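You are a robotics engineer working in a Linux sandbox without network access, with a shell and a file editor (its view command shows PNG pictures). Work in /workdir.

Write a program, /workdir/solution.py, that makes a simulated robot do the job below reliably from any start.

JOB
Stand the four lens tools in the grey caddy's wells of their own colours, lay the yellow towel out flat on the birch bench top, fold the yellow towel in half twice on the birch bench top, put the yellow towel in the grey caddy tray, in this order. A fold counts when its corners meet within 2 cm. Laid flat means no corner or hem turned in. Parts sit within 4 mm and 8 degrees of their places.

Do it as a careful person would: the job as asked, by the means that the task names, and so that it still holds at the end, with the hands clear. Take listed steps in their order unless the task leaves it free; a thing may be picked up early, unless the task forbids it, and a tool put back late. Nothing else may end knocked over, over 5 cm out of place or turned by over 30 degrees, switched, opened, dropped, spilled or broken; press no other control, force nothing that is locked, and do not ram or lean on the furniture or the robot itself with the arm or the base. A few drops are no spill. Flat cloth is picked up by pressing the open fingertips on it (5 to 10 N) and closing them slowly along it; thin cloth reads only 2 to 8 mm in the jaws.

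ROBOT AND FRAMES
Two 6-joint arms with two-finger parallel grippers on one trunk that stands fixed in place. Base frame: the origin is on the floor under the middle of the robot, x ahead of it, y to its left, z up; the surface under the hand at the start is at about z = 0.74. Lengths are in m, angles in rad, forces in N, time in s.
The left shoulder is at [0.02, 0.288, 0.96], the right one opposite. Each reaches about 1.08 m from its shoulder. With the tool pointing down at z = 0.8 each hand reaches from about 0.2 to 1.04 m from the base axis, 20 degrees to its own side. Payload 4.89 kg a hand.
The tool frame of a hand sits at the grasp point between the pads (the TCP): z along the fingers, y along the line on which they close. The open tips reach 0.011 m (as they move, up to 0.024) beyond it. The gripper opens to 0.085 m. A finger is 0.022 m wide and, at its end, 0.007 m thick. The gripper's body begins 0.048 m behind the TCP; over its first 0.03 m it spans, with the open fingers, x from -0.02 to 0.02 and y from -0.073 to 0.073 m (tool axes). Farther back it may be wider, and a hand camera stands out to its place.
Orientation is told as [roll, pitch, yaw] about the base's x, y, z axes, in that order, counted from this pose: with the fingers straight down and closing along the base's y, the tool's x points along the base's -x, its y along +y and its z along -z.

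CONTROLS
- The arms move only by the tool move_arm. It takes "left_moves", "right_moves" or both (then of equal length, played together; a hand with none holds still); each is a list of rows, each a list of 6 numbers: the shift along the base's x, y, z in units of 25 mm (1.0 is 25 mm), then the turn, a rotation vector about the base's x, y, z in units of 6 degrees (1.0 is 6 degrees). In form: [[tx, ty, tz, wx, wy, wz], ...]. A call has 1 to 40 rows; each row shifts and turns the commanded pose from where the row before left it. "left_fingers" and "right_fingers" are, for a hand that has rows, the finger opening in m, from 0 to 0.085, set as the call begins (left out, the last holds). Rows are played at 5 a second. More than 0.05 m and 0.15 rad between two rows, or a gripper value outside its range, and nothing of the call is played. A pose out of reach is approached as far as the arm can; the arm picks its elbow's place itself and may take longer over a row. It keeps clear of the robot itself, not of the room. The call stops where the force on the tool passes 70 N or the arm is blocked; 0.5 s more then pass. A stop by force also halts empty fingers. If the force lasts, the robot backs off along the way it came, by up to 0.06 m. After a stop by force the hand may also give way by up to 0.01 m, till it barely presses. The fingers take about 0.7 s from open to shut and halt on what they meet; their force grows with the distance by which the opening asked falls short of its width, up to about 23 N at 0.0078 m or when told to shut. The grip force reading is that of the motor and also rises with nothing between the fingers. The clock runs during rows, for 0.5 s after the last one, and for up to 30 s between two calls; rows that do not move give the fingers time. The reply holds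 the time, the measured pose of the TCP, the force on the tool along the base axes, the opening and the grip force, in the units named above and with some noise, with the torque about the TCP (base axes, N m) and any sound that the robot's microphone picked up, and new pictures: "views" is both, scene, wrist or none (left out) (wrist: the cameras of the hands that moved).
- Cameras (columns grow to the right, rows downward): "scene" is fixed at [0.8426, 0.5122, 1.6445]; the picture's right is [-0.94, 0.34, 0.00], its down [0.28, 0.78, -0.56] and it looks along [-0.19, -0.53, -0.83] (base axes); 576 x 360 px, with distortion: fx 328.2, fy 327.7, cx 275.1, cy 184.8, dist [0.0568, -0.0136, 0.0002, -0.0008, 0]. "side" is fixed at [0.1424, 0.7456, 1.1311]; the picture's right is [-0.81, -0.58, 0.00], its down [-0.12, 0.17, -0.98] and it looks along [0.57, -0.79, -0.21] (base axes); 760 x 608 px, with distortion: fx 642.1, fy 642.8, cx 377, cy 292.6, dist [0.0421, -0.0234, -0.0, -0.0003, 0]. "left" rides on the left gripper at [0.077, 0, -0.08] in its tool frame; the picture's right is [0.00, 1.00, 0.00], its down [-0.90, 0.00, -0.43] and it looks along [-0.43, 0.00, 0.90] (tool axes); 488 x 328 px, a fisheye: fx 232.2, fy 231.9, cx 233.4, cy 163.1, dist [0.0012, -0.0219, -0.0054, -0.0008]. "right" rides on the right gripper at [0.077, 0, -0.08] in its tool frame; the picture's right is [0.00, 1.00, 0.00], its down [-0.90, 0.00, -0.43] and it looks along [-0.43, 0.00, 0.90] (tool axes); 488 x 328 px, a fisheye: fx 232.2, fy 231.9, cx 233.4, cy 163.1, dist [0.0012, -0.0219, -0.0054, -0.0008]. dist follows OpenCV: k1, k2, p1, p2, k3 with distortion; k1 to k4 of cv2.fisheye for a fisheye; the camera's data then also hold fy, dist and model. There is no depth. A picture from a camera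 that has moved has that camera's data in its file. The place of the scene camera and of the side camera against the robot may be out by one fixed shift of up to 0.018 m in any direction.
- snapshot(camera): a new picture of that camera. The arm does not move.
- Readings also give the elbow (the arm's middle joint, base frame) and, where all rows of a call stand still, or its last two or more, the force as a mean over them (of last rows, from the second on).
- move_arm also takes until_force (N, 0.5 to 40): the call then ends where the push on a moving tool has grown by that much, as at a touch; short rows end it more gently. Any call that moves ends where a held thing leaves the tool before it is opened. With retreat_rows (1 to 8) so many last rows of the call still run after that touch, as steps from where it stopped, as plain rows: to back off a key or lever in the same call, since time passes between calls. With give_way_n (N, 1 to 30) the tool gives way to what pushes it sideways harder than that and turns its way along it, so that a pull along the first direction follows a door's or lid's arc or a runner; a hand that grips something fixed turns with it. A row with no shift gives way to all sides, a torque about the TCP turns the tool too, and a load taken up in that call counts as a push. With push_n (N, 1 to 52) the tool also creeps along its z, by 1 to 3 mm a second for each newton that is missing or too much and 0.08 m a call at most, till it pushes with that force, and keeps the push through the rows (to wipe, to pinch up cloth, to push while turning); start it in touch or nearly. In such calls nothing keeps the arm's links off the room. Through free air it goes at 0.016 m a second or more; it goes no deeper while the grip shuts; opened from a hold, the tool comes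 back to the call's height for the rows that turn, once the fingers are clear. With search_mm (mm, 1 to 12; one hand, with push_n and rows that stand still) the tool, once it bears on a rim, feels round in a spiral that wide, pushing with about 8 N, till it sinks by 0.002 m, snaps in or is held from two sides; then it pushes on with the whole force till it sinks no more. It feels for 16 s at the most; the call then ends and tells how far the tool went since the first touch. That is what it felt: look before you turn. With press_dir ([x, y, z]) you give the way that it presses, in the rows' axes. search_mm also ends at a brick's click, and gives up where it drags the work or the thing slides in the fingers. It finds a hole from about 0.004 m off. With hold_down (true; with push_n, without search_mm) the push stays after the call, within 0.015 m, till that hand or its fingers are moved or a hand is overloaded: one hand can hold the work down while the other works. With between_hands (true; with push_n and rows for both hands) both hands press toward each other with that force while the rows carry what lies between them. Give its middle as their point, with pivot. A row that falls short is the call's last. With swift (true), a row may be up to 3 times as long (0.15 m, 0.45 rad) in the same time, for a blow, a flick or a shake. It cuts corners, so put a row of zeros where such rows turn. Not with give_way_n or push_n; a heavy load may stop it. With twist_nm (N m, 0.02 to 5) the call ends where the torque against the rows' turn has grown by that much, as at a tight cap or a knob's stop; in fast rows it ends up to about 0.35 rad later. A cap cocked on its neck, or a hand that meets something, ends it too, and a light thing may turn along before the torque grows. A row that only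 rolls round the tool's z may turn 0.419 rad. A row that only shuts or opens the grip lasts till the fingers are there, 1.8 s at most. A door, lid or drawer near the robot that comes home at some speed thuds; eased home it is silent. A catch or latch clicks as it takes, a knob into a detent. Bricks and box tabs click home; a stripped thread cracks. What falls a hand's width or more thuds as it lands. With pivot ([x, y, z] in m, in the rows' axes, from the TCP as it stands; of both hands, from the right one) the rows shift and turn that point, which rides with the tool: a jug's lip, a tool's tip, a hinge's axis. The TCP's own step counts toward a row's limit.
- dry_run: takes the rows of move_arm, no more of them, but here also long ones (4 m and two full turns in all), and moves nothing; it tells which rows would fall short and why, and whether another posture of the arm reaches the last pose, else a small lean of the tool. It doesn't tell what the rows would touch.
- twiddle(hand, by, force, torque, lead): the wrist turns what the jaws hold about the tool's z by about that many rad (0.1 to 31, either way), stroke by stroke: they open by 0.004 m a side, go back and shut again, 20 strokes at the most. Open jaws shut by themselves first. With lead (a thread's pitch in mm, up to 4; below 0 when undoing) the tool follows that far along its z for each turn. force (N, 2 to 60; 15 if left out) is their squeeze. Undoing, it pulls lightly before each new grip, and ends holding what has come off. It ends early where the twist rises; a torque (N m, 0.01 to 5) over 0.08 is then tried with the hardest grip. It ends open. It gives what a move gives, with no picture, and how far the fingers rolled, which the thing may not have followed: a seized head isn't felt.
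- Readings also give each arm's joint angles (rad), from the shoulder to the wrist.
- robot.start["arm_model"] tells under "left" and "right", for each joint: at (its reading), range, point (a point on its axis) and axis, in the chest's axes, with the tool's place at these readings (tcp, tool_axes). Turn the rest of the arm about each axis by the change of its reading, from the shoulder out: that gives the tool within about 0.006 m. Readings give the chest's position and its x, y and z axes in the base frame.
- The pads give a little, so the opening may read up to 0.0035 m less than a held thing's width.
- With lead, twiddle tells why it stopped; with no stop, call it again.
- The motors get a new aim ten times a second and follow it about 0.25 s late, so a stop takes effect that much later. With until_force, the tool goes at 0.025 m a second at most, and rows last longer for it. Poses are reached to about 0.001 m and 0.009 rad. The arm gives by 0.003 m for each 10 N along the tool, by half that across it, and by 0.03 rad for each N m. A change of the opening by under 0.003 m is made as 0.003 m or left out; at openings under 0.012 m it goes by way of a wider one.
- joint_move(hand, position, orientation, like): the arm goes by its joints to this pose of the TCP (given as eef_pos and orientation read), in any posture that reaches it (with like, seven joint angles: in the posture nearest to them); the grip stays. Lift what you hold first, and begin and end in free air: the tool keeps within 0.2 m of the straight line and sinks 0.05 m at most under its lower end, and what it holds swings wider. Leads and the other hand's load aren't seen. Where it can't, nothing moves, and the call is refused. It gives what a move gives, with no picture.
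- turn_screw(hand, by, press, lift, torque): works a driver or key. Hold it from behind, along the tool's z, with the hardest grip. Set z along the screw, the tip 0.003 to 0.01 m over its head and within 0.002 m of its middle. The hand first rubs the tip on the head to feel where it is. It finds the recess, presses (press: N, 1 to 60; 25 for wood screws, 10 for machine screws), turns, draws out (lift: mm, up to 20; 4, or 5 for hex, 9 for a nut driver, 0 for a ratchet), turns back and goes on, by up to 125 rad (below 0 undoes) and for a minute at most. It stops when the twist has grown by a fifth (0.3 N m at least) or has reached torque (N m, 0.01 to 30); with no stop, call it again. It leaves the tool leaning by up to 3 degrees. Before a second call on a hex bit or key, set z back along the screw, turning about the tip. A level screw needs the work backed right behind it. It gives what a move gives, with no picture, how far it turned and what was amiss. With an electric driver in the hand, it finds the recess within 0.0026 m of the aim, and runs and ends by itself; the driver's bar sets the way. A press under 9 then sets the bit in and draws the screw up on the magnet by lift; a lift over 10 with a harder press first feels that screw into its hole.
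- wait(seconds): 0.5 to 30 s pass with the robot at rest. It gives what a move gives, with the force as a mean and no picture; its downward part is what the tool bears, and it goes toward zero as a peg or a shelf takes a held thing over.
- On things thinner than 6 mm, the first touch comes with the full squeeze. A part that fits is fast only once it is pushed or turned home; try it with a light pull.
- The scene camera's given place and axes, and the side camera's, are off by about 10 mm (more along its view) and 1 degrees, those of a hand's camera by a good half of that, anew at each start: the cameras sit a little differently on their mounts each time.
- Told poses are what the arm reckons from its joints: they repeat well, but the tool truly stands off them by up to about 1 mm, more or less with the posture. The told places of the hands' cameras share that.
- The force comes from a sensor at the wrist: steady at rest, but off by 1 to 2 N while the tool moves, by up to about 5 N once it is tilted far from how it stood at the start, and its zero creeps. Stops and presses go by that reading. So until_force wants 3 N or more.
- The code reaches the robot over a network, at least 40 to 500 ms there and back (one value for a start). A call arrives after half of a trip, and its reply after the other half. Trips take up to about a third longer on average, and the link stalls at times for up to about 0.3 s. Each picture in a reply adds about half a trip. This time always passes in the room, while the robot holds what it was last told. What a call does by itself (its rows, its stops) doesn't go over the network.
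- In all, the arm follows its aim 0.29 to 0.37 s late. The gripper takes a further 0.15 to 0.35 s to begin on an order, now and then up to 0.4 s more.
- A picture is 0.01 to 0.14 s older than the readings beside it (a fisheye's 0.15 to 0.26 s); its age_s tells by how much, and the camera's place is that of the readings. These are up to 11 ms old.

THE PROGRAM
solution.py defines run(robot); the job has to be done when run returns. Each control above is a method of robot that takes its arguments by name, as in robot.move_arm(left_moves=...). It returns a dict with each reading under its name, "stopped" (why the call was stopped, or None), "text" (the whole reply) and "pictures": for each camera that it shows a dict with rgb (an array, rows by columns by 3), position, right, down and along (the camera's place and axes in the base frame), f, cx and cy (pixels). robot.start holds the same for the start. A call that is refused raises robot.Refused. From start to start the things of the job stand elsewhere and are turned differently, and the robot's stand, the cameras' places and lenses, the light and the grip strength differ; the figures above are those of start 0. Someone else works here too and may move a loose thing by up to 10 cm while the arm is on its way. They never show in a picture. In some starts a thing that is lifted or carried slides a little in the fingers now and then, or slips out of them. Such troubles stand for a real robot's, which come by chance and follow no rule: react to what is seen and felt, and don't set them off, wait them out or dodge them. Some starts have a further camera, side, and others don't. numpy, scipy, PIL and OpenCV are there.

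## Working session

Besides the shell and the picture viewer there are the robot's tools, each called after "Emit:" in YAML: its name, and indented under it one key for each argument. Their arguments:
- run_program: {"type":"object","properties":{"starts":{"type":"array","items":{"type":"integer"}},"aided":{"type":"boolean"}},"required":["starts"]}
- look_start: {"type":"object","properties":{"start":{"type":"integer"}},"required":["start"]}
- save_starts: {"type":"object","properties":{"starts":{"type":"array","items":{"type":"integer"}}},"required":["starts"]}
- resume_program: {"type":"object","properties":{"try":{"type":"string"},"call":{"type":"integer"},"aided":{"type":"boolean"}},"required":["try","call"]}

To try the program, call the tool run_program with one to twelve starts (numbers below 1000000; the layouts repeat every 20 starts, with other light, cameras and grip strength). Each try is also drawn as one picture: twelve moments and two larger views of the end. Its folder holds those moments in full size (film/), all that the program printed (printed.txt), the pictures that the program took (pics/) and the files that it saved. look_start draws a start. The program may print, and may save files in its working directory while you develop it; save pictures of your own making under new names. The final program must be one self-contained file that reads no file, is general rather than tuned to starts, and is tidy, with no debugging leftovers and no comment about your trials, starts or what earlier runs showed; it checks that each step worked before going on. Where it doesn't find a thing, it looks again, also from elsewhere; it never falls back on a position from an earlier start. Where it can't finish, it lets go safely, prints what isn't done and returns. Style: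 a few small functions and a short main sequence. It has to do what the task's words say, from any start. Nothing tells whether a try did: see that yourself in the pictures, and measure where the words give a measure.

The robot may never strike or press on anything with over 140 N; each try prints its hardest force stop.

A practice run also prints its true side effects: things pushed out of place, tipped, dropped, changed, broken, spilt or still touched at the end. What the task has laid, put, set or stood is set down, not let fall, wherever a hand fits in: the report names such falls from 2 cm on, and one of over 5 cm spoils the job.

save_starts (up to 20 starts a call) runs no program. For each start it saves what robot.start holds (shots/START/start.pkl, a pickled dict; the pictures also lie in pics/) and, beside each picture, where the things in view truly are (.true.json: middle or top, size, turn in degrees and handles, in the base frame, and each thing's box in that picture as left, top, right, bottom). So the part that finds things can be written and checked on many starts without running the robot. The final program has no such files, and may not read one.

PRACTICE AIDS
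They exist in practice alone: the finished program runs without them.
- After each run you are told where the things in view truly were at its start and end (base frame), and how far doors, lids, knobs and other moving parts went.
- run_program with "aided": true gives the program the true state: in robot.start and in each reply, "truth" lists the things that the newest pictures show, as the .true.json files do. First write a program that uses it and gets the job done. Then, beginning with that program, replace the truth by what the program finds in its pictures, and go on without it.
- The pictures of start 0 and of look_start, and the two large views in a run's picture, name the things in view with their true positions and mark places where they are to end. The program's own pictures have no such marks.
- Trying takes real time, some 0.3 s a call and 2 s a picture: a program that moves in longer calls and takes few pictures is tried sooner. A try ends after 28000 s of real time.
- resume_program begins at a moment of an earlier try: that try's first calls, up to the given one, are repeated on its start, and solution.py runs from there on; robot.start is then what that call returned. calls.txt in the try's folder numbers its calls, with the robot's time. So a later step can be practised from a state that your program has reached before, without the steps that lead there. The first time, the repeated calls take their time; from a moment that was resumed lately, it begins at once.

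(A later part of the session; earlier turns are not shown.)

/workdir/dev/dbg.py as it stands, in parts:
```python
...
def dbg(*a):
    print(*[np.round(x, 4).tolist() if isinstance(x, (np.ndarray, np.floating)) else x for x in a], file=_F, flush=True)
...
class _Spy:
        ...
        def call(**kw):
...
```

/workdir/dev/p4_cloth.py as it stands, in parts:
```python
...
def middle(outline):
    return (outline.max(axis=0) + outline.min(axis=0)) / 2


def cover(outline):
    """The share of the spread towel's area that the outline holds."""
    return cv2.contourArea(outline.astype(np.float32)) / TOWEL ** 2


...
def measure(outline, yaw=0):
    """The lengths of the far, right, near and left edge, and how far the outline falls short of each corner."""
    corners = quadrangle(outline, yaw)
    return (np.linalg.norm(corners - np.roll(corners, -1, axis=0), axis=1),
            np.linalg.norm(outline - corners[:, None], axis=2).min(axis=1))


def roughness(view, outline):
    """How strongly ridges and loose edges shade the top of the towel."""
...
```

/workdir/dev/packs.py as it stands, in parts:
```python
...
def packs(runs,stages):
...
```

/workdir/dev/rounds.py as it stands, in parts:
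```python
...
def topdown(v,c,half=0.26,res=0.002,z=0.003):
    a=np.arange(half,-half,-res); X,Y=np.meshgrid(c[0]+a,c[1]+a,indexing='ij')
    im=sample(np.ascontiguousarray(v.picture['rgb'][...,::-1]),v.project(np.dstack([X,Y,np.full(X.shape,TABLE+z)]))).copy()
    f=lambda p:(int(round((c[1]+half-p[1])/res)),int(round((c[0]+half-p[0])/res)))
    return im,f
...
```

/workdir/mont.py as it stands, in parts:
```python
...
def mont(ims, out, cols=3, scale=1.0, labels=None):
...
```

```bash
cd /workdir/dev; cat > ws.py <<'E'
import sys,re,ast,numpy as np
for s in sys.argv[2].split(','):
    L=open('../runs/%s_start%s/dbg.txt'%(sys.argv[1],s)).read().split('\n')
    i=[k for k,l in enumerate(L) if l.startswith('FOLD2')][0]; j=[k for k,l in enumerate(L) if l.startswith('REPORT tray')][0]
    print('==',s); call=''
    for l in L[i-4:j]:
        if l.startswith('#'): call=l
        if l.startswith('REPORT push') or l.startswith('REPORT slant'): print('   ',l)
        if l.strip().startswith('towel'):
            c=np.array(ast.literal_eval(re.search(r'\[\[.*\]\]',l).group(0)))
            m=re.search(r'([LR]) (\[[^\]]*\]) (\[[^\]]*\]).* (w\S+)',call)
            print(call.split()[0],m.group(1),m.group(2),m.group(3),m.group(4),c[0],' '.join(str((1000*(p-c[0])).round().astype(int).tolist()).replace(' ','') for p in c[1:]))
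E
python3 ws.py 054 170,188,179,174
```

```text
== 170
#225 L [0.6197, 0.1686, 1.0455] [0, 12, 0] w0.0853/0 [0.649 0.244 0.744] [-8,-3,16] [3,-2,0] [-6,2,2]
    REPORT push 0.0741 0.0294
#232 L [0.5578, 0.1729, 1.006] [0, 12, 0] w0.0853/0 [0.579 0.244 0.744] [-12,-2,14] [1,-2,1] [-6,2,1]
    REPORT push -0.0008 -0.0239
    REPORT slant 46
#241 R [0.4645, 0.1673, 0.7484] [-47, -11, 101] w0.0556/2 [0.579 0.244 0.744] [-11,-1,14] [1,-2,1] [-6,2,1]
#242 R [0.4527, 0.1668, 0.7585] [-47, -11, 102] w0.0292/2 [0.579 0.244 0.744] [-11,-1,14] [1,-2,1] [-5,2,1]
#243 R [0.4452, 0.1654, 0.7656] [-47, -11, 102] w0.0132/39 [0.579 0.244 0.745] [-12,-2,13] [1,-2,0] [-6,2,0]
#244 R [0.4046, 0.1665, 0.812] [-11, -16, 93] w0.0036/40 [0.511 0.239 0.743] [-18,0,11] [-6,-2,2] [-7,1,1]
#245 R [0.5666, 0.1651, 0.8175] [16, -16, 85] w0.0036/40 [0.513 0.239 0.741] [3,1,1] [-3,0,2] [-6,2,1]
#246 R [0.6694, 0.1443, 0.817] [16, -15, 56] w0.0036/40 [0.592 0.259 0.741] [46,-14,0] [32,-7,2] [15,-6,0]
#247 R [0.7418, 0.0516, 0.8222] [21, -15, 9] w0.0036/40 [0.772 0.184 0.741] [21,-43,0] [16,-28,2] [6,-15,0]
#248 R [0.7402, -0.0578, 0.8213] [26, -14, -7] w0.0036/40 [0.807 0.069 0.741] [8,-43,0] [6,-29,2] [1,-15,0]
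#249 R [0.7413, -0.1381, 0.811] [26, -14, -7] w0.0036/40 [ 0.809 -0.014  0.765] [8,-31,-20] [6,-22,-11] [1,-12,4]
#250 R [0.7405, -0.2024, 0.7819] [31, -14, -8] w0.0036/40 [ 0.812 -0.06   0.745] [4,-33,0] [5,-25,2] [0,-11,0]
#251 R [0.7404, -0.202, 0.7816] [31, -14, -8] w0.0357/0 [ 0.812 -0.061  0.745] [4,-32,0] [5,-24,2] [0,-10,0]
#252 R [0.7185, -0.2407, 0.8476] [31, -14, -8] w0.0357/0 [ 0.813 -0.065  0.745] [3,-28,0] [4,-20,3] [-1,-6,0]
== 188
#310 L [0.7075, 0.1604, 1.0465] [0, 12, 0] w0.0846/0 [0.727 0.267 0.741] [-4,3,1] [0,1,3] [-4,-5,6]
    REPORT push 0.0647 0.0309
#317 L [0.6556, 0.1566, 1.0066] [0, 12, 0] w0.0846/0 [0.678 0.266 0.741] [-3,2,1] [0,1,3] [-4,-4,6]
    REPORT push 0.0051 -0.0252
    REPORT slant 58
#324 R [0.5456, 0.1693, 0.7548] [-59, -8, 104] w0.0281/0 [0.679 0.266 0.741] [-4,2,1] [-1,1,3] [-5,-4,6]
#325 R [0.5372, 0.1686, 0.7596] [-59, -9, 104] w0.0039/40 [0.677 0.267 0.741] [-4,3,1] [-1,0,3] [-22,0,9]
#326 R [0.5023, 0.1683, 0.8128] [-11, -15, 93] w0.0039/40 [0.602 0.268 0.741] [-4,2,1] [0,0,3] [-21,-1,9]
#327 R [0.6632, 0.1685, 0.8177] [16, -16, 86] w0.0039/40 [0.616 0.266 0.741] [-2,2,1] [19,-4,0] [16,-9,2]
#328 R [0.7691, 0.1458, 0.8174] [16, -16, 56] w0.0035/40 [0.748 0.26  0.741] [1,1,2] [16,-8,0] [15,-13,0]
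#329 R [0.8408, 0.0526, 0.8214] [20, -15, 9] w0.0039/40 [0.905 0.149 0.741] [2,0,2] [6,-18,0] [4,-21,0]
#330 R [0.84, -0.0586, 0.8205] [26, -14, -6] w0.0039/39 [0.934 0.017 0.741] [1,-1,2] [-2,-20,0] [-4,-21,0]
#331 R [0.84, -0.1381, 0.8119] [26, -14, -7] w0.0039/40 [ 0.932 -0.023  0.776] [1,-2,-2] [1,-3,-4] [7,-35,-22]
#332 R [0.8408, -0.2011, 0.782] [31, -14, -8] w0.0039/40 [ 0.935 -0.063  0.748] [1,-2,-2] [2,-3,-3] [7,-38,2]
#333 R [0.8407, -0.2009, 0.7819] [31, -14, -8] w0.0347/0 [ 0.935 -0.063  0.747] [1,-2,-1] [2,-3,-2] [7,-38,2]
== 179
#157 L [0.6506, 0.162, 1.046] [0, 12, 0] w0.0853/0 [0.679 0.24  0.741] [-8,-1,13] [1,-1,10] [-2,2,9]
    REPORT push 0.0465 0.0117
#164 L [0.6038, 0.1639, 1.0053] [0, 12, 0] w0.0853/0 [0.631 0.239 0.741] [-9,0,13] [1,-1,9] [-2,3,9]
    REPORT push -0.002 -0.0219
    REPORT slant 58
#171 R [0.4945, 0.1578, 0.7551] [-59, -8, 104] w0.0281/0 [0.631 0.239 0.741] [-9,0,13] [1,-1,9] [-2,3,8]
#172 R [0.4862, 0.1564, 0.7599] [-59, -8, 104] w0.0132/21 [0.631 0.239 0.741] [-9,0,13] [1,-1,9] [-2,3,9]
#173 R [0.4505, 0.1574, 0.8126] [-10, -15, 93] w0.0127/20 [0.564 0.239 0.741] [-12,-1,14] [-2,-2,12] [-3,2,12]
#174 R [0.6119, 0.1572, 0.8167] [16, -16, 86] w0.0127/21 [0.565 0.239 0.741] [6,-2,7] [3,0,2] [1,3,2]
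#175 R [0.7202, 0.135, 0.8181] [15, -15, 55] w0.0127/21 [0.7   0.236 0.741] [18,-12,3] [11,-6,1] [4,0,1]
#176 R [0.79, 0.0519, 0.8218] [21, -15, 10] w0.0032/21 [0.847 0.129 0.741] [2,-35,1] [4,-15,0] [4,-3,1]
#177 R [0.7899, -0.0588, 0.8209] [26, -14, -7] w0.0032/21 [0.867 0.011 0.741] [-6,-36,1] [-1,-16,0] [2,-4,1]
#178 R [0.7918, -0.1395, 0.8105] [26, -14, -6] w0.0032/21 [ 0.866 -0.019  0.777] [-2,-17,-32] [-5,-4,-7] [2,1,-4]
#179 R [0.791, -0.203, 0.7826] [31, -14, -8] w0.0032/21 [ 0.87  -0.061  0.748] [-6,-21,-3] [-8,-3,-3] [0,2,-2]
#180 R [0.7911, -0.203, 0.7825] [31, -14, -8] w0.0351/0 [ 0.87  -0.061  0.748] [-6,-21,-3] [-8,-3,-3] [1,2,-2]
#181 R [0.7689, -0.2415, 0.8488] [31, -14, -8] w0.0351/0 [ 0.87  -0.061  0.749] [-6,-21,-4] [-8,-3,-4] [1,2,-3]
== 174
#151 L [0.7135, 0.0102, 1.0456] [0, 12, 0] w0.0851/0 [0.751 0.067 0.741] [-1,3,0] [6,-1,1] [2,-1,6]
    REPORT push 0.0773 0.0284
#158 L [0.6574, 0.0119, 1.0055] [0, 12, 0] w0.0851/0 [0.677 0.068 0.741] [-1,3,0] [2,-2,2] [-4,1,6]
    REPORT push 0.0029 -0.0206
    REPORT slant 58
#166 R [0.5384, -0.0068, 0.7601] [-59, -8, 103] w0.0068/40 [0.668 0.069 0.741] [-2,4,0] [1,-1,2] [-5,1,6]
#167 R [0.5029, -0.007, 0.8126] [-10, -16, 93] w0.0065/39 [0.588 0.075 0.741] [-2,3,0] [2,-1,1] [-2,0,4]
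#168 R [0.6641, -0.0067, 0.8174] [15, -16, 86] w0.0065/40 [0.589 0.074 0.741] [-2,3,2] [15,2,0] [27,1,0]
#169 R [0.7679, -0.0285, 0.8174] [16, -15, 56] w0.0065/40 [0.72  0.082 0.742] [10,-1,1] [9,-2,0] [18,-7,-1]
#170 R [0.8394, -0.099, 0.8214] [20, -15, 10] w0.0061/40 [0.887 0.008 0.742] [6,-6,1] [4,-8,0] [7,-17,-1]
#171 R [0.8386, -0.2092, 0.8207] [26, -14, -7] w0.0061/39 [ 0.916 -0.107  0.743] [3,-7,0] [1,-7,-1] [2,-17,-2]
#172 R [0.8386, -0.2894, 0.8108] [26, -14, -7] w0.0061/39 [ 0.92  -0.186  0.754] [2,-6,-6] [0,-4,-7] [0,-10,-9]
#173 R [0.8397, -0.3529, 0.7824] [31, -14, -8] w0.0061/40 [ 0.917 -0.232  0.749] [2,-5,0] [0,-3,-2] [0,-8,-4]
#174 R [0.8396, -0.3529, 0.7823] [31, -14, -8] w0.0352/0 [ 0.917 -0.232  0.75 ] [2,-5,-1] [0,-3,-3] [0,-8,-5]
#175 R [0.8186, -0.3919, 0.8489] [31, -14, -8] w0.0352/0 [ 0.918 -0.236  0.751] [1,-1,-2] [-1,1,-4] [-1,-4,-6]
```

```bash
cd /workdir/dev; for s in 170 188; do d=../runs/054_start$s; echo "== $s"; awk '/^REPORT tray/{f=1} f' $d/dbg.txt | cut -c1-200 | head -40; done; grep -c "^REPORT tray" ../runs/05[0-4]*/dbg.txt | grep -v ":2" ; grep -c "^FOLD1" ../runs/0[45]*/dbg.txt | grep -v ":[01]"
```

```text
== 170
REPORT tray [-0.0895, -0.0873] [0.0746, 0.0801] ('TRUE', [6, 9, 15, 21, 22, 28], 0.768)
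FOLD2 [0.1689, 0.1513, 0.1563, 0.1584] [0.0065, 0.0046, 0.002, 0.0046] ('TRUE', [6, 9, 15, 21, 22, 28], 0.768) [0] {'hang': 0.042}
#254 t=589.2 r=2268 11 L [0.7133, 0.2254, 1.1659] [0, 12, 0] F[0.4, -0.6, 0.4] w0.0853/0 R [0.5084, -0.2503, 1.0188] [0, 0, 0] F[-0.3, 0.2, -0.2] w0.0853/0 {'views': 'wrist', 'left_fingers': 0.085, 'r
#255 t=592.1 r=2273 9 L [0.5004, 0.48, 1.0103] [0, 0, 0] F[0.6, -0.5, 0.8] w0.0853/0 {}
#256 t=593.7 r=2275 3 R [0.5084, -0.2509, 1.1453] [0, 0, 0] F[-0.7, 0.1, -0.1] w0.0853/0 {}
#257 t=597.5 r=2279 14 R [0.6887, 0.3151, 1.1486] [32, -24, -6] F[0.1, -0.6, -2.7] w0.0853/0 {}
#258 t=600.3 r=2283 10 R [0.5993, 0.0759, 0.7937] [0, 0, 0] F[-0.7, 0.0, 0.2] w0.0853/0 {}
#259 t=603.5 r=2286 12 L [0.643, 0.2103, 0.779] [0, 0, 0] F[0.4, -0.8, 1.0] w0.0195/0 {'left_fingers': 0.02}
#260 t=605.7 r=2288 7 L [0.6431, 0.2103, 0.7639] [0, 0, 0] F[-4.3, 0.8, 17.9] w0.0195/1 {'hold_down': True, 'push_n': 18, 'press_dir': [0, 0, -1]}
#261 t=613.9 r=2297 19 R [0.5985, 0.0267, 0.9745] [0, 0, 0] F[-0.6, 0.2, -0.4] w0.0853/0 {'until_force': 25}
#262 t=615.9 r=2301 1 L [0.6434, 0.21, 0.7625] [0, 0, 0] F[-0.3, -0.6, 12.3] w0.0367/2 {'left_fingers': 0.04}
#263 t=617.5 r=2303 4 L [0.6432, 0.2111, 0.8951] [0, 0, 0] F[0.9, -0.2, 0.3] w0.0399/0 {}
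#264 t=620.1 r=2309 9 L [0.7134, 0.2251, 1.1659] [0, 12, 0] F[1.2, -0.7, 0.4] w0.0853/0 R [0.5083, -0.2506, 1.0201] [0, 0, 0] F[-0.5, -0.4, 0.0] w0.0853/0 {'views': 'wrist', 'left_fingers': 0.085, 'ri
#265 t=623.0 r=2313 9 L [0.4997, 0.4801, 1.01] [0, 0, 0] F[0.9, -0.4, 1.3] w0.0853/0 {}
#266 t=624.4 r=2315 3 R [0.5086, -0.2504, 1.1448] [0, 0, 0] F[-0.9, 0.0, 0.0] w0.0853/0 {}
#267 t=628.2 r=2318 14 R [0.6891, 0.3139, 1.1483] [32, -24, -7] F[0.2, -0.8, -2.2] w0.0853/0 {}
#268 t=631.0 r=2321 10 R [0.599, 0.0754, 0.795] [0, 0, 1] F[-0.7, 0.2, 0.6] w0.0853/0 {}
#269 t=634.2 r=2324 12 L [0.6432, 0.2104, 0.7792] [0, 0, 0] F[0.3, -0.9, 0.7] w0.0195/0 {'left_fingers': 0.02}
#270 t=636.4 r=2326 7 L [0.6433, 0.211, 0.7639] [0, 0, 0] F[-4.5, 0.6, 18.2] w0.0199/1 {'hold_down': True, 'push_n': 18, 'press_dir': [0, 0, -1]}
#271 t=644.6 r=2334 19 R [0.5978, 0.0262, 0.9757] [0, 0, 1] F[-0.7, 0.3, 0.1] w0.0853/0 {'until_force': 25}
#272 t=646.6 r=2336 1 L [0.6433, 0.2107, 0.7623] [0, 0, 0] F[-0.5, -1.2, 12.4] w0.0376/1 {'left_fingers': 0.04}
#273 t=648.2 r=2339 4 L [0.6423, 0.211, 0.8945] [0, 0, 0] F[0.9, -0.9, 0.4] w0.0399/0 {}
#274 t=650.8 r=2344 9 L [0.7147, 0.2258, 1.1659] [0, 12, 0] F[0.8, -0.6, 0.2] w0.0853/0 R [0.5085, -0.2498, 1.0198] [0, 0, 0] F[-0.7, 0.5, -0.1] w0.0853/0 {'views': 'wrist', 'left_fingers': 0.085, 'ri
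#275 t=653.7 r=2346 9 L [0.4988, 0.4798, 1.0097] [0, 0, 0] F[1.0, -0.7, 0.8] w0.0853/0 {}
#276 t=655.0 r=2348 3 R [0.5085, -0.2506, 1.1447] [0, 0, 0] F[-0.8, 0.1, -0.1] w0.0853/0 {}
#277 t=659.5 r=2353 14 R [0.6895, 0.3136, 1.1486] [31, -24, -7] F[0.0, -0.4, -2.6] w0.0853/0 {}
#278 t=663.1 r=2357 10 R [0.598, 0.0758, 0.7929] [1, 0, 0] F[-0.7, -0.3, 0.3] w0.0853/0 {}
#279 t=666.3 r=2360 12 L [0.6431, 0.2101, 0.7793] [0, 0, 0] F[0.5, -0.3, 0.9] w0.0204/0 {'left_fingers': 0.02}
#280 t=668.5 r=2363 7 L [0.6433, 0.2101, 0.7639] [0, 0, 0] F[-1.5, -0.7, 17.0] w0.0204/0 {'hold_down': True, 'push_n': 18, 'press_dir': [0, 0, -1]}
#281 t=676.7 r=2379 19 R [0.5981, 0.0271, 0.9739] [1, 0, 0] F[-0.7, 0.1, -0.4] w0.0853/0 {'until_force': 25}
#282 t=678.7 r=2382 1 L [0.6437, 0.2102, 0.762] [0, 0, 0] F[-0.5, -0.7, 14.6] w0.0384/2 {'left_fingers': 0.04}
#283 t=680.3 r=2385 4 L [0.6425, 0.2109, 0.8945] [0, 0, 0] F[0.8, -0.9, 0.2] w0.0403/0 {}
#284 t=682.9 r=2391 9 L [0.714, 0.2254, 1.1658] [0, 12, 0] F[0.9, -0.5, 0.3] w0.0848/0 R [0.5085, -0.2498, 1.0198] [0, 0, 0] F[-0.3, 0.1, -0.2] w0.0853/0 {'views': 'wrist', 'left_fingers': 0.085, 'rig
#285 t=685.8 r=2396 9 L [0.4994, 0.4803, 1.0101] [0, 0, 0] F[0.6, -0.2, 0.4] w0.0848/0 {}
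#286 t=687.1 r=2398 3 R [0.5086, -0.25, 1.1439] [0, 0, 0] F[-0.4, 0.4, -0.4] w0.0853/0 {}
#287 t=691.6 r=2405 14 R [0.69, 0.3127, 1.1504] [31, -24, -7] F[0.3, -0.7, -2.4] w0.0853/0 {}
#288 t=695.2 r=2410 10 R [0.5974, 0.0768, 0.7933] [0, 0, 0] F[-0.6, 0.2, 0.4] w0.0853/0 {}
#289 t=698.4 r=2415 12 L [0.6427, 0.2102, 0.7794] [0, 0, 0] F[0.5, -0.8, 0.7] w0.0204/0 {'left_fingers': 0.02}
#290 t=700.6 r=2417 7 L [0.6427, 0.2099, 0.764] [0, 0, 0] F[-4.1, 0.9, 17.7] w0.0208/1 {'hold_down': True, 'push_n': 18, 'press_dir': [0, 0, -1]}
#291 t=708.8 r=2429 19 R [0.5964, 0.0272, 0.9741] [0, 0, 0] F[-0.8, 0.5, -0.3] w0.0853/0 {'until_force': 25}
== 188
REPORT tray [-0.0755, -0.0857] [0.0947, 0.0969] ('TRUE', [2, 2, 4, 36, 37, 39], 0.772)
FOLD2 [0.1701, 0.157, 0.1548, 0.1636] [0.0102, 0.0069, 0.0005, 0.0035] ('TRUE', [2, 2, 4, 36, 37, 39], 0.772) [0] {'hang': 0.035}
GIVEUP the towel could not be laid flat
#336 t=861.5 r=3604 1 L [0.5, 0.4796, 1.0098] [0, 0, 0] F[-0.4, 0.1, 0.1] w0.0846/0 {}
#337 t=864.6 r=3608 11 R [0.4993, -0.4794, 1.0086] [0, 0, 0] F[0.5, -0.5, 0.0] w0.0850/0 {}
../runs/050_start137/dbg.txt:0
../runs/050_start138/dbg.txt:0
../runs/050_start149/dbg.txt:0
../runs/051_start56/dbg.txt:0
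../runs/052_start56/dbg.txt:0
../runs/053_start139/dbg.txt:0
../runs/053_start148/dbg.txt:0
../runs/053_start158/dbg.txt:0
../runs/053_start169/dbg.txt:0
../runs/054_start170/dbg.txt:1
../runs/054_start188/dbg.txt:1
../runs/054_start189/dbg.txt:0
../runs/042_start73/dbg.txt:2
```

```bash
cd /workdir/dev; cat > seq.py <<'E'
import sys; A=sys.argv; sys.argv=['x']
exec(open('rounds.py').read().split("def panels")[0])
for r in A[1].split(','):
  for run in sorted(glob.glob('../runs/%s_start*'%r),key=lambda r:int(r.split('start')[-1])):
    try: L=pickle.load(open(run+'/log.pkl','rb'))
    except Exception: continue
    s=''
    for e in L:
        if e['tag']=='round': s+=' %.2f'%cover(e['outline'])
        if e['tag']=='plan': s+={0:'s',1:'H',2:'D'}[len(e['plans'])]
        if e['tag']=='fold': s+=' F%d'%e['stage']
    print(r,run.split('start')[-1],s)
E
python3 seq.py 046,047,048,049,050,053,054
```

```text
046 90  0.28D 0.37D 0.47D 0.68ss 1.00s 0.99s F1 F2 F3 0.27H
046 92  0.24D 0.31D 0.53D 0.82ss 0.99s 0.99s F1 F2 F3
046 93  0.27D 0.68ss 0.75D 0.84D 0.89ss 1.03s 1.03s F1 F2 F3
046 95  0.28D 0.65ss 0.73D 0.84ss 1.02s 1.02s F1 F2 F3
046 96  0.31D 0.73ss 0.87D 0.83ss 1.01s F1 F2 F3
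046 97  0.30D 0.55D 0.79ss 1.01s 1.01D 0.83ss 1.01s 1.02s F1 F2 F3
046 98  0.31D 0.40H 0.24D 0.31D 0.55D 0.86ss 1.02s 1.02s F1 F2 F3
046 102  0.26D 0.54D 0.84ss 1.02s F1 F2 F3
046 105  0.27D 0.32D 0.48D 0.84ss 1.00s 1.01D 0.98ss 1.01s 1.01D 0.75ss 0.99s 1.00
046 107  0.28D 0.57D 0.46D 0.68D 0.71D 0.85ss 1.01s 1.02s F1 F2 F3
046 109  0.28H 0.21D 0.47D 0.51D 0.54D 0.45D 0.29D 0.35D 0.41D 0.59D 0.64D 0.44
046 110  0.28D 0.57D 0.78ss 1.01s F1 F2 F3
047 90 
047 92 
047 93 
047 95 
047 96 
047 97 
047 98 
047 102 
047 105 
047 107 
047 109 
047 110 
048 8 s F1 F2
049 111  0.24D 0.37D 0.65ss 0.69ss 0.70D 0.85ss 1.01s F1 F2 F3
049 112  0.24D 0.58D 0.75ss 0.89ss 0.89D 0.92ss 0.99s 0.99D 0.84ss 1.02s 1.02s F1 F2 F3
049 113  0.26D 0.68ss 0.79ss 0.85D 0.85D 0.81ss 1.00s 1.00s F1 F2 F3
049 114  0.31D 0.55D 0.76ss 0.97s 1.01s F1 F2 F3
049 116  0.31D 0.52D 0.73D 0.88ss 1.01s F1 F2 F3
049 118  0.31D 0.41D 0.65D 0.64D 0.28D 0.41D 0.28D
049 122  0.26D 0.41D
049 125  0.27D 0.62D 0.72ss 0.75D 0.81ss 1.02s 1.02s F1 F2 F3
049 126  0.27D 0.29D 0.42D 0.60D 0.71D 0.78ss 0.91D 0.82ss 1.01s 1.01s F1 F2 F3
049 127  0.28D 0.52D 0.66D 0.86ss 1.02s F1 F2 F3
049 128  0.24D 0.58D 0.73D 0.80ss 1.01s 1.01s F1 F2 F3
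049 130  0.28D 0.44D 0.45D 0.63D 0.56D 0.81ss 0.92ss 0.92D 0.77D 0.79
050 131  0.24D 0.61D 0.72D 0.77ss 0.93D 0.81ss 1.01s 1.02s F1 F2 F3 F3
050 133  0.26D 0.65D 0.72D 0.85ss 1.01s F1 F2 F3 F3
050 135  0.28D 0.52D 0.65D 0.84ss 1.01s F1 F2 F3 F3
050 137  0.30D 0.58D 0.66D 0.74D 0.63D 0.63D 0.79ss 1.01s 1.02D 0.76ss 1.00s 1.02D 0.89ss 1.02s 1.03D 0.85
050 138  0.32D 0.43D 0.29D 0.43D 0.41D 0.61D 0.62D 0.64D 0.67D 0.66D 0.65D 0.64D 0.71D 0.84ss 1.01s 1.02
050 140  0.25D 0.28D 0.59D 0.84ss 1.00s F1 F2 F3 F3
050 142  0.26D 0.59D 0.65D 0.85ss 1.01s F1 F2 F3 F3 0.25H 0.18H 0.33D 0.86ss 1.00s 1.00D 0.84
050 143  0.24D 0.47D 0.81ss 1.00s 1.01s F1 F2 F3 F3
050 145  0.27D 0.62D 0.77ss 1.01s 1.02D 0.32D 0.80ss 1.01s 1.02s F1 F2 F3 F3
050 147  0.28D 0.49D 0.69D 0.82ss 1.01s 1.02D 0.78ss 0.97s 0.97ss 1.02s F1 F2 F3 F3
050 149  0.28H 0.22D 0.35D 0.42D 0.43D 0.42D 0.71D 0.67D 0.71D 0.71D 0.73ss 0.75D 0.28
050 150  0.28D 0.47D 0.81ss 1.01s F1 F2 F3 F3
053 132  0.24D 0.33D 0.69D 0.82ss 1.01s F1 F2 F3 F3
053 134  0.30D 0.52D 0.67D 0.73ss 0.96D 0.85ss 1.02s 1.02s F1 F2 F3 F3
053 139  0.26D 0.54D 0.51D 0.46D 0.42D 0.40D 0.37D 0.39D 0.42D 0.77ss 0.97s 1.00D 0.82ss 1.01s 1.02ss 1.01s 1.02D 0.83ss 1.01s 1.02D
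053 141  0.26D 0.61D 0.68D 0.48D 0.84ss 1.02s F1 F2 F3 F3
053 144  0.28D 0.67D 0.86ss 1.00s 1.01D 0.77ss 0.98s 1.00D 0.86ss 1.00s 0.99s F1 F2 F3 F3
053 146  0.27D 0.34D 0.42D 0.66D 0.85ss 1.02s F1 F2 F3 F3
053 148  0.24D 0.56D 0.61D 0.58D 0.49D 0.53D 0.42D 0.41D 0.45D 0.43D 0.38D 0.23D 0.24D 0.38D 0.28D 0.36D 0.38D 0.40D 0.44D 0.32D 0.35D
053 157  0.31D 0.56D 0.65D 0.85ss 1.02s 1.02s F1 F2 F3 F3
053 158  0.31D 0.42D 0.36D 0.26D 0.28D 0.28D 0.20D 0.38D 0.30D 0.37D 0.69D 0.67D 0.63D 0.70D 0.70D 0.68D 0.40D 0.45H 0.58H
053 162  0.26D 0.53D 0.80ss 1.01s 1.01D 0.84ss 1.01s 1.02s F1 F2 F3 F3
053 167  0.28D 0.51D 0.76ss 1.01s F1 F2 F3 F3
053 169  0.28H 0.23D 0.26D 0.25D 0.28D 0.36D 0.45D 0.46D 0.52D 0.45D 0.35D 0.37D 0.36D 0.40D 0.39D 0.38D 0.40D 0.42D 0.40D 0.55D 0.68D
054 170  0.28D 0.38D 0.30D 0.28D 0.46D 0.59D 0.68D 0.86ss 1.00s F1 F2 F3 0.26H
054 171  0.24D 0.56D 0.69D 0.81ss 1.01s 1.02s F1 F2 F3 F3
054 172  0.23D 0.29D 0.39D 0.25D 0.44D 0.53D 0.73ss 1.01s F1 F2 F3 F3
054 173  0.26D 0.64D 0.67D 0.79ss 1.00s 1.02s F1 F2 F3 F3
054 174  0.31D 0.69D 0.74ss 1.00ss 1.01s F1 F2 F3 F3
054 175  0.28D 0.63D 0.76ss 1.00s 1.00s F1 F2 F3 F3
054 176  0.31D 0.77ss 0.97s 1.00ss 1.02s F1 F2 F3 F3
054 177  0.30D 0.57D 0.75ss 1.00s 1.00s F1 F2 F3 F3
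054 178  0.31D 0.39D 0.59D 0.74ss 0.88D 0.96ss 1.00s 1.00D 0.82ss 1.01s 1.02ss 1.02s 1.02s F1 F2 F3 F3
054 179  0.26D 0.52D 0.47D 0.84ss 0.99s 1.01s F1 F2 F3 F3
054 188  0.24D 0.52D 0.41D 0.39D 0.45D 0.27D 0.17D 0.15D 0.17D 0.23D 0.44D 0.66D 0.78ss 0.99s 1.00s F1 F2 F3
054 189  0.28H 0.30D 0.28D 0.19D 0.19D 0.17D 0.19D 0.24D 0.57D 0.77ss 1.00s 1.00D 0.82ss 1.01s 1.02s F1
```

```bash
cd /workdir/dev; python3 rounds.py 054 188,189 0.9 8
```

```text
(no output)
```

View /tmp/a.png

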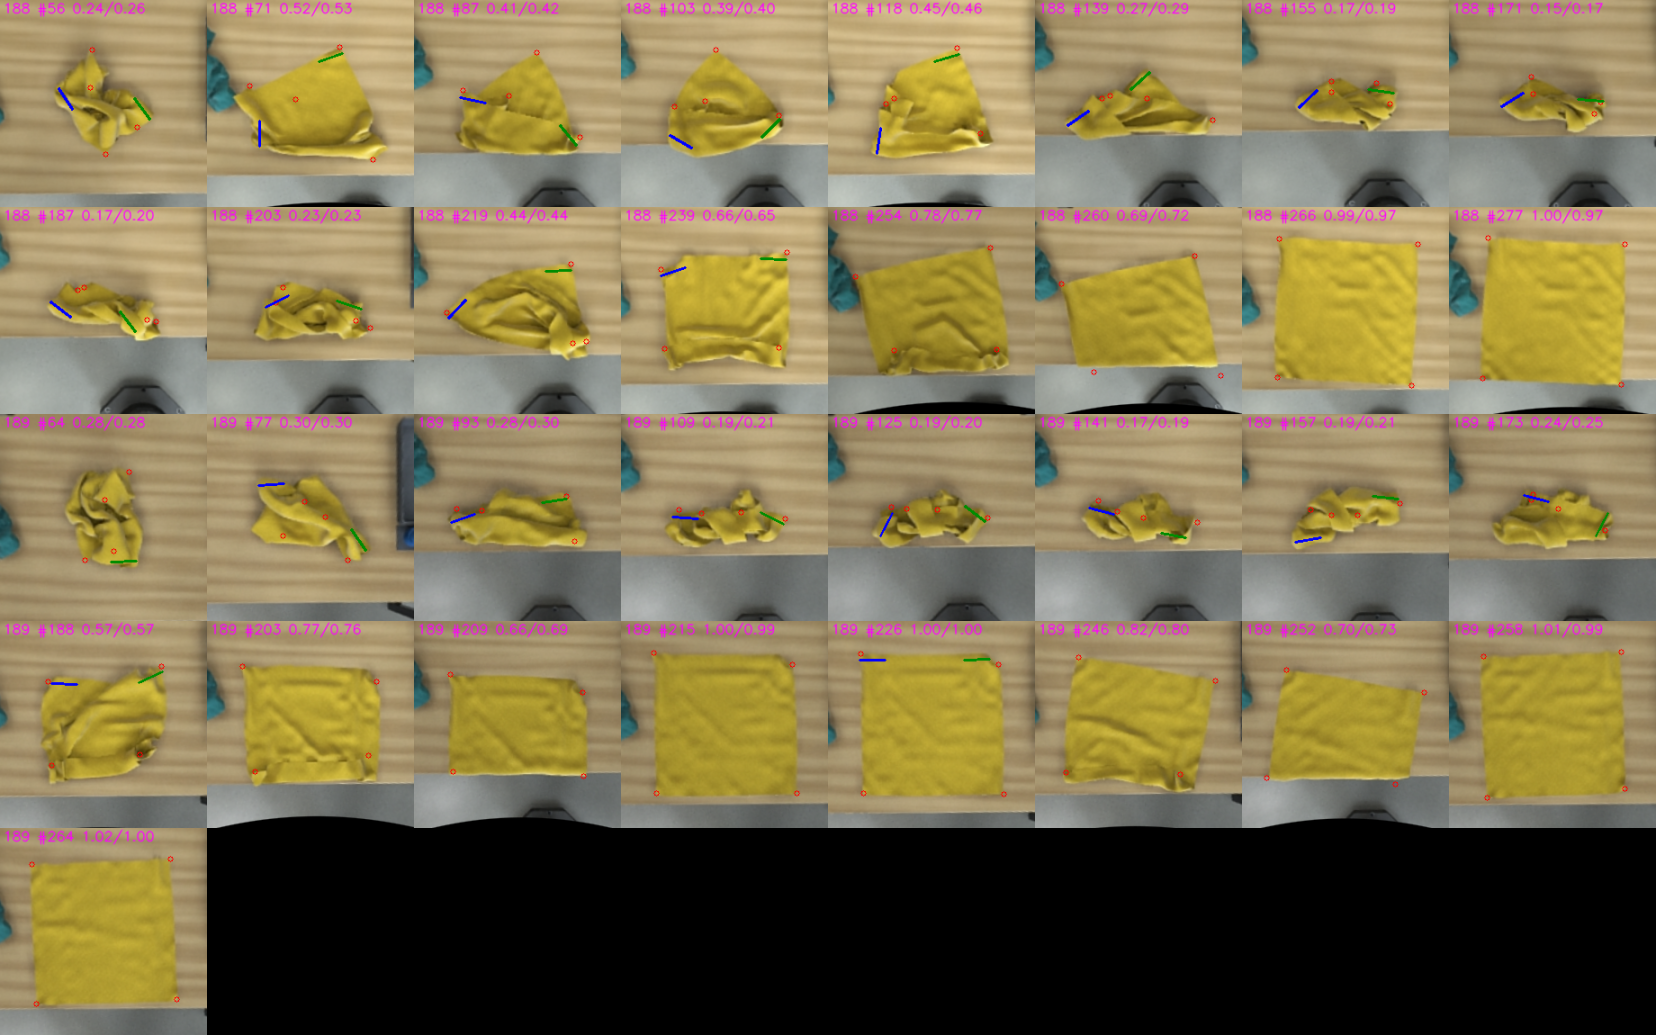

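```bash
cd /workdir/dev; cat > f2.py <<'E'
import sys; sys.argv=['x']
exec(open('packs.py').read().split("if __name__")[0])
ims=[];lab=[]
for s,e,v,c,g in packs('046,049,050,053,054',[2]):
    sides,gaps=measure(e['outline'],0)
    gh=max(round(1000*np.linalg.norm((a-b)[:2])) for a,b in itertools.combinations(c,2))
    print(s,'gap',g,'horiz',gh,'z',(1000*(np.sort(c[:,2])-0.74)).round().astype(int),(1000*sides).round().astype(int),(1000*gaps).round().astype(int),'%.3f'%roughness(v,e['outline']))
    if g>14:
        im,f=topdown(v,middle(e['outline']),0.11,0.0006,0.008)
        for p in c: cv2.circle(im,f(p),2,(0,0,255),1)
        ims.append(im); lab.append('%s %d %d'%(s,g,gh))
mont(ims,'/tmp/a.png',4,1.0,lab)
E
python3 f2.py
```

```text
90 gap 168 horiz 167 z [ 1  3 19 31] [161 154 157 156] [ 6 17  0  2] 0.123
92 gap 28 horiz 22 z [ 1  7  9 24] [159 158 159 160] [1 3 2 3] 0.029
93 gap 196 horiz 195 z [ 1  1  2 16] [161 161 162 164] [9 7 5 4] 0.052
95 gap 22 horiz 18 z [ 1  3  4 21] [157 161 161 161] [6 1 2 2] 0.017
96 gap 19 horiz 18 z [ 1  2  7 13] [159 161 161 159] [4 4 2 3] 0.037
97 gap 24 horiz 16 z [ 2  7  9 24] [161 160 160 156] [6 5 3 1] 0.036
98 gap 65 horiz 65 z [ 1  8  8 12] [157 158 162 159] [2 2 3 3] 0.031
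102 gap 13 horiz 11 z [ 1  4  8 11] [162 155 162 164] [8 3 2 4] 0.021
107 gap 37 horiz 27 z [ 1  8 10 26] [158 156 163 157] [3 2 4 3] 0.026
110 gap 202 horiz 202 z [ 1  2 15 19] [158 157 161 157] [1 2 4 6] 0.066
111 gap 13 horiz 12 z [1 2 3 3] [161 162 161 161] [5 3 3 2] 0.014
112 gap 18 horiz 16 z [ 1  1  3 11] [164 161 161 163] [6 3 0 3] 0.020
113 gap 13 horiz 11 z [ 1  2  2 10] [164 159 160 161] [6 5 3 5] 0.020
114 gap 7 horiz 6 z [1 3 6 7] [161 159 158 162] [5 3 2 2] 0.029
116 gap 8 horiz 5 z [ 3  4  6 10] [159 159 161 159] [2 5 3 4] 0.016
125 gap 13 horiz 8 z [ 1  3  5 12] [161 159 160 158] [2 5 3 2] 0.023
126 gap 11 horiz 9 z [ 7  8 10 13] [161 159 161 155] [5 4 3 2] 0.016
127 gap 10 horiz 7 z [1 2 8 9] [162 162 161 162] [4 3 3 4] 0.017
128 gap 15 horiz 14 z [ 1  5  8 10] [163 161 160 162] [6 2 3 2] 0.021
131 gap 16 horiz 6 z [ 1  2  8 16] [163 158 159 157] [4 4 2 3] 0.025
133 gap 7 horiz 7 z [1 5 6 7] [160 159 161 160] [4 3 3 4] 0.013
135 gap 14 horiz 14 z [2 3 3 4] [160 160 162 162] [4 2 1 2] 0.017
140 gap 12 horiz 7 z [ 1  2  8 13] [158 159 159 160] [2 2 3 2] 0.020
142 gap 14 horiz 14 z [1 2 4 8] [161 163 161 161] [5 3 3 2] 0.016
143 gap 13 horiz 11 z [1 1 7 8] [163 162 160 159] [7 3 3 3] 0.014
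145 gap 12 horiz 6 z [ 1  2  4 11] [162 159 162 161] [3 3 4 3] 0.015
147 gap 8 horiz 8 z [1 1 3 3] [159 163 160 162] [4 1 2 3] 0.016
150 gap 13 horiz 9 z [ 1  2 10 10] [161 158 159 155] [2 4 2 3] 0.015
132 gap 10 horiz 6 z [1 5 5 9] [161 160 159 161] [4 4 2 3] 0.028
134 gap 9 horiz 8 z [4 4 7 9] [162 158 161 157] [4 4 3 3] 0.014
141 gap 11 horiz 5 z [ 3  7  9 13] [161 158 160 156] [3 1 3 3] 0.030
144 gap 28 horiz 28 z [ 7 10 10 23] [161 160 160 158] [8 5 3 4] 0.033
146 gap 18 horiz 16 z [ 1  1  5 10] [161 161 160 162] [5 2 3 1] 0.017
157 gap 12 horiz 8 z [ 1  2  3 11] [162 160 161 162] [4 2 4 4] 0.017
162 gap 11 horiz 6 z [ 1  8  8 10] [162 159 160 156] [2 4 2 2] 0.013
167 gap 11 horiz 6 z [ 1  2  7 11] [160 161 160 162] [2 2 3 3] 0.017
170 gap 19 horiz 11 z [ 4  4  6 20] [158 156 158 162] [5 2 3 3] 0.013
171 gap 8 horiz 5 z [1 3 4 7] [159 161 161 163] [4 3 3 2] 0.014
172 gap 14 horiz 12 z [ 2  5  6 10] [160 162 161 158] [5 1 4 2] 0.019
173 gap 30 horiz 13 z [ 1  5  6 29] [158 160 161 161] [2 2 3 5] 0.010
174 gap 8 horiz 8 z [1 1 2 7] [161 162 159 166] [7 1 2 2] 0.026
175 gap 8 horiz 8 z [4 4 6 7] [162 157 157 162] [4 2 2 2] 0.022
176 gap 9 horiz 9 z [1 2 3 5] [161 159 159 158] [5 2 2 3] 0.019
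177 gap 10 horiz 6 z [1 2 9 9] [159 161 162 155] [1 3 3 4] 0.013
178 gap 30 horiz 22 z [ 1  3  5 26] [163 158 161 164] [8 1 2 2] 0.016
179 gap 15 horiz 9 z [ 1 10 11 14] [158 156 160 156] [1 1 2 3] 0.011
188 gap 9 horiz 8 z [1 2 4 7] [160 161 161 157] [3 2 5 2] 0.023
```

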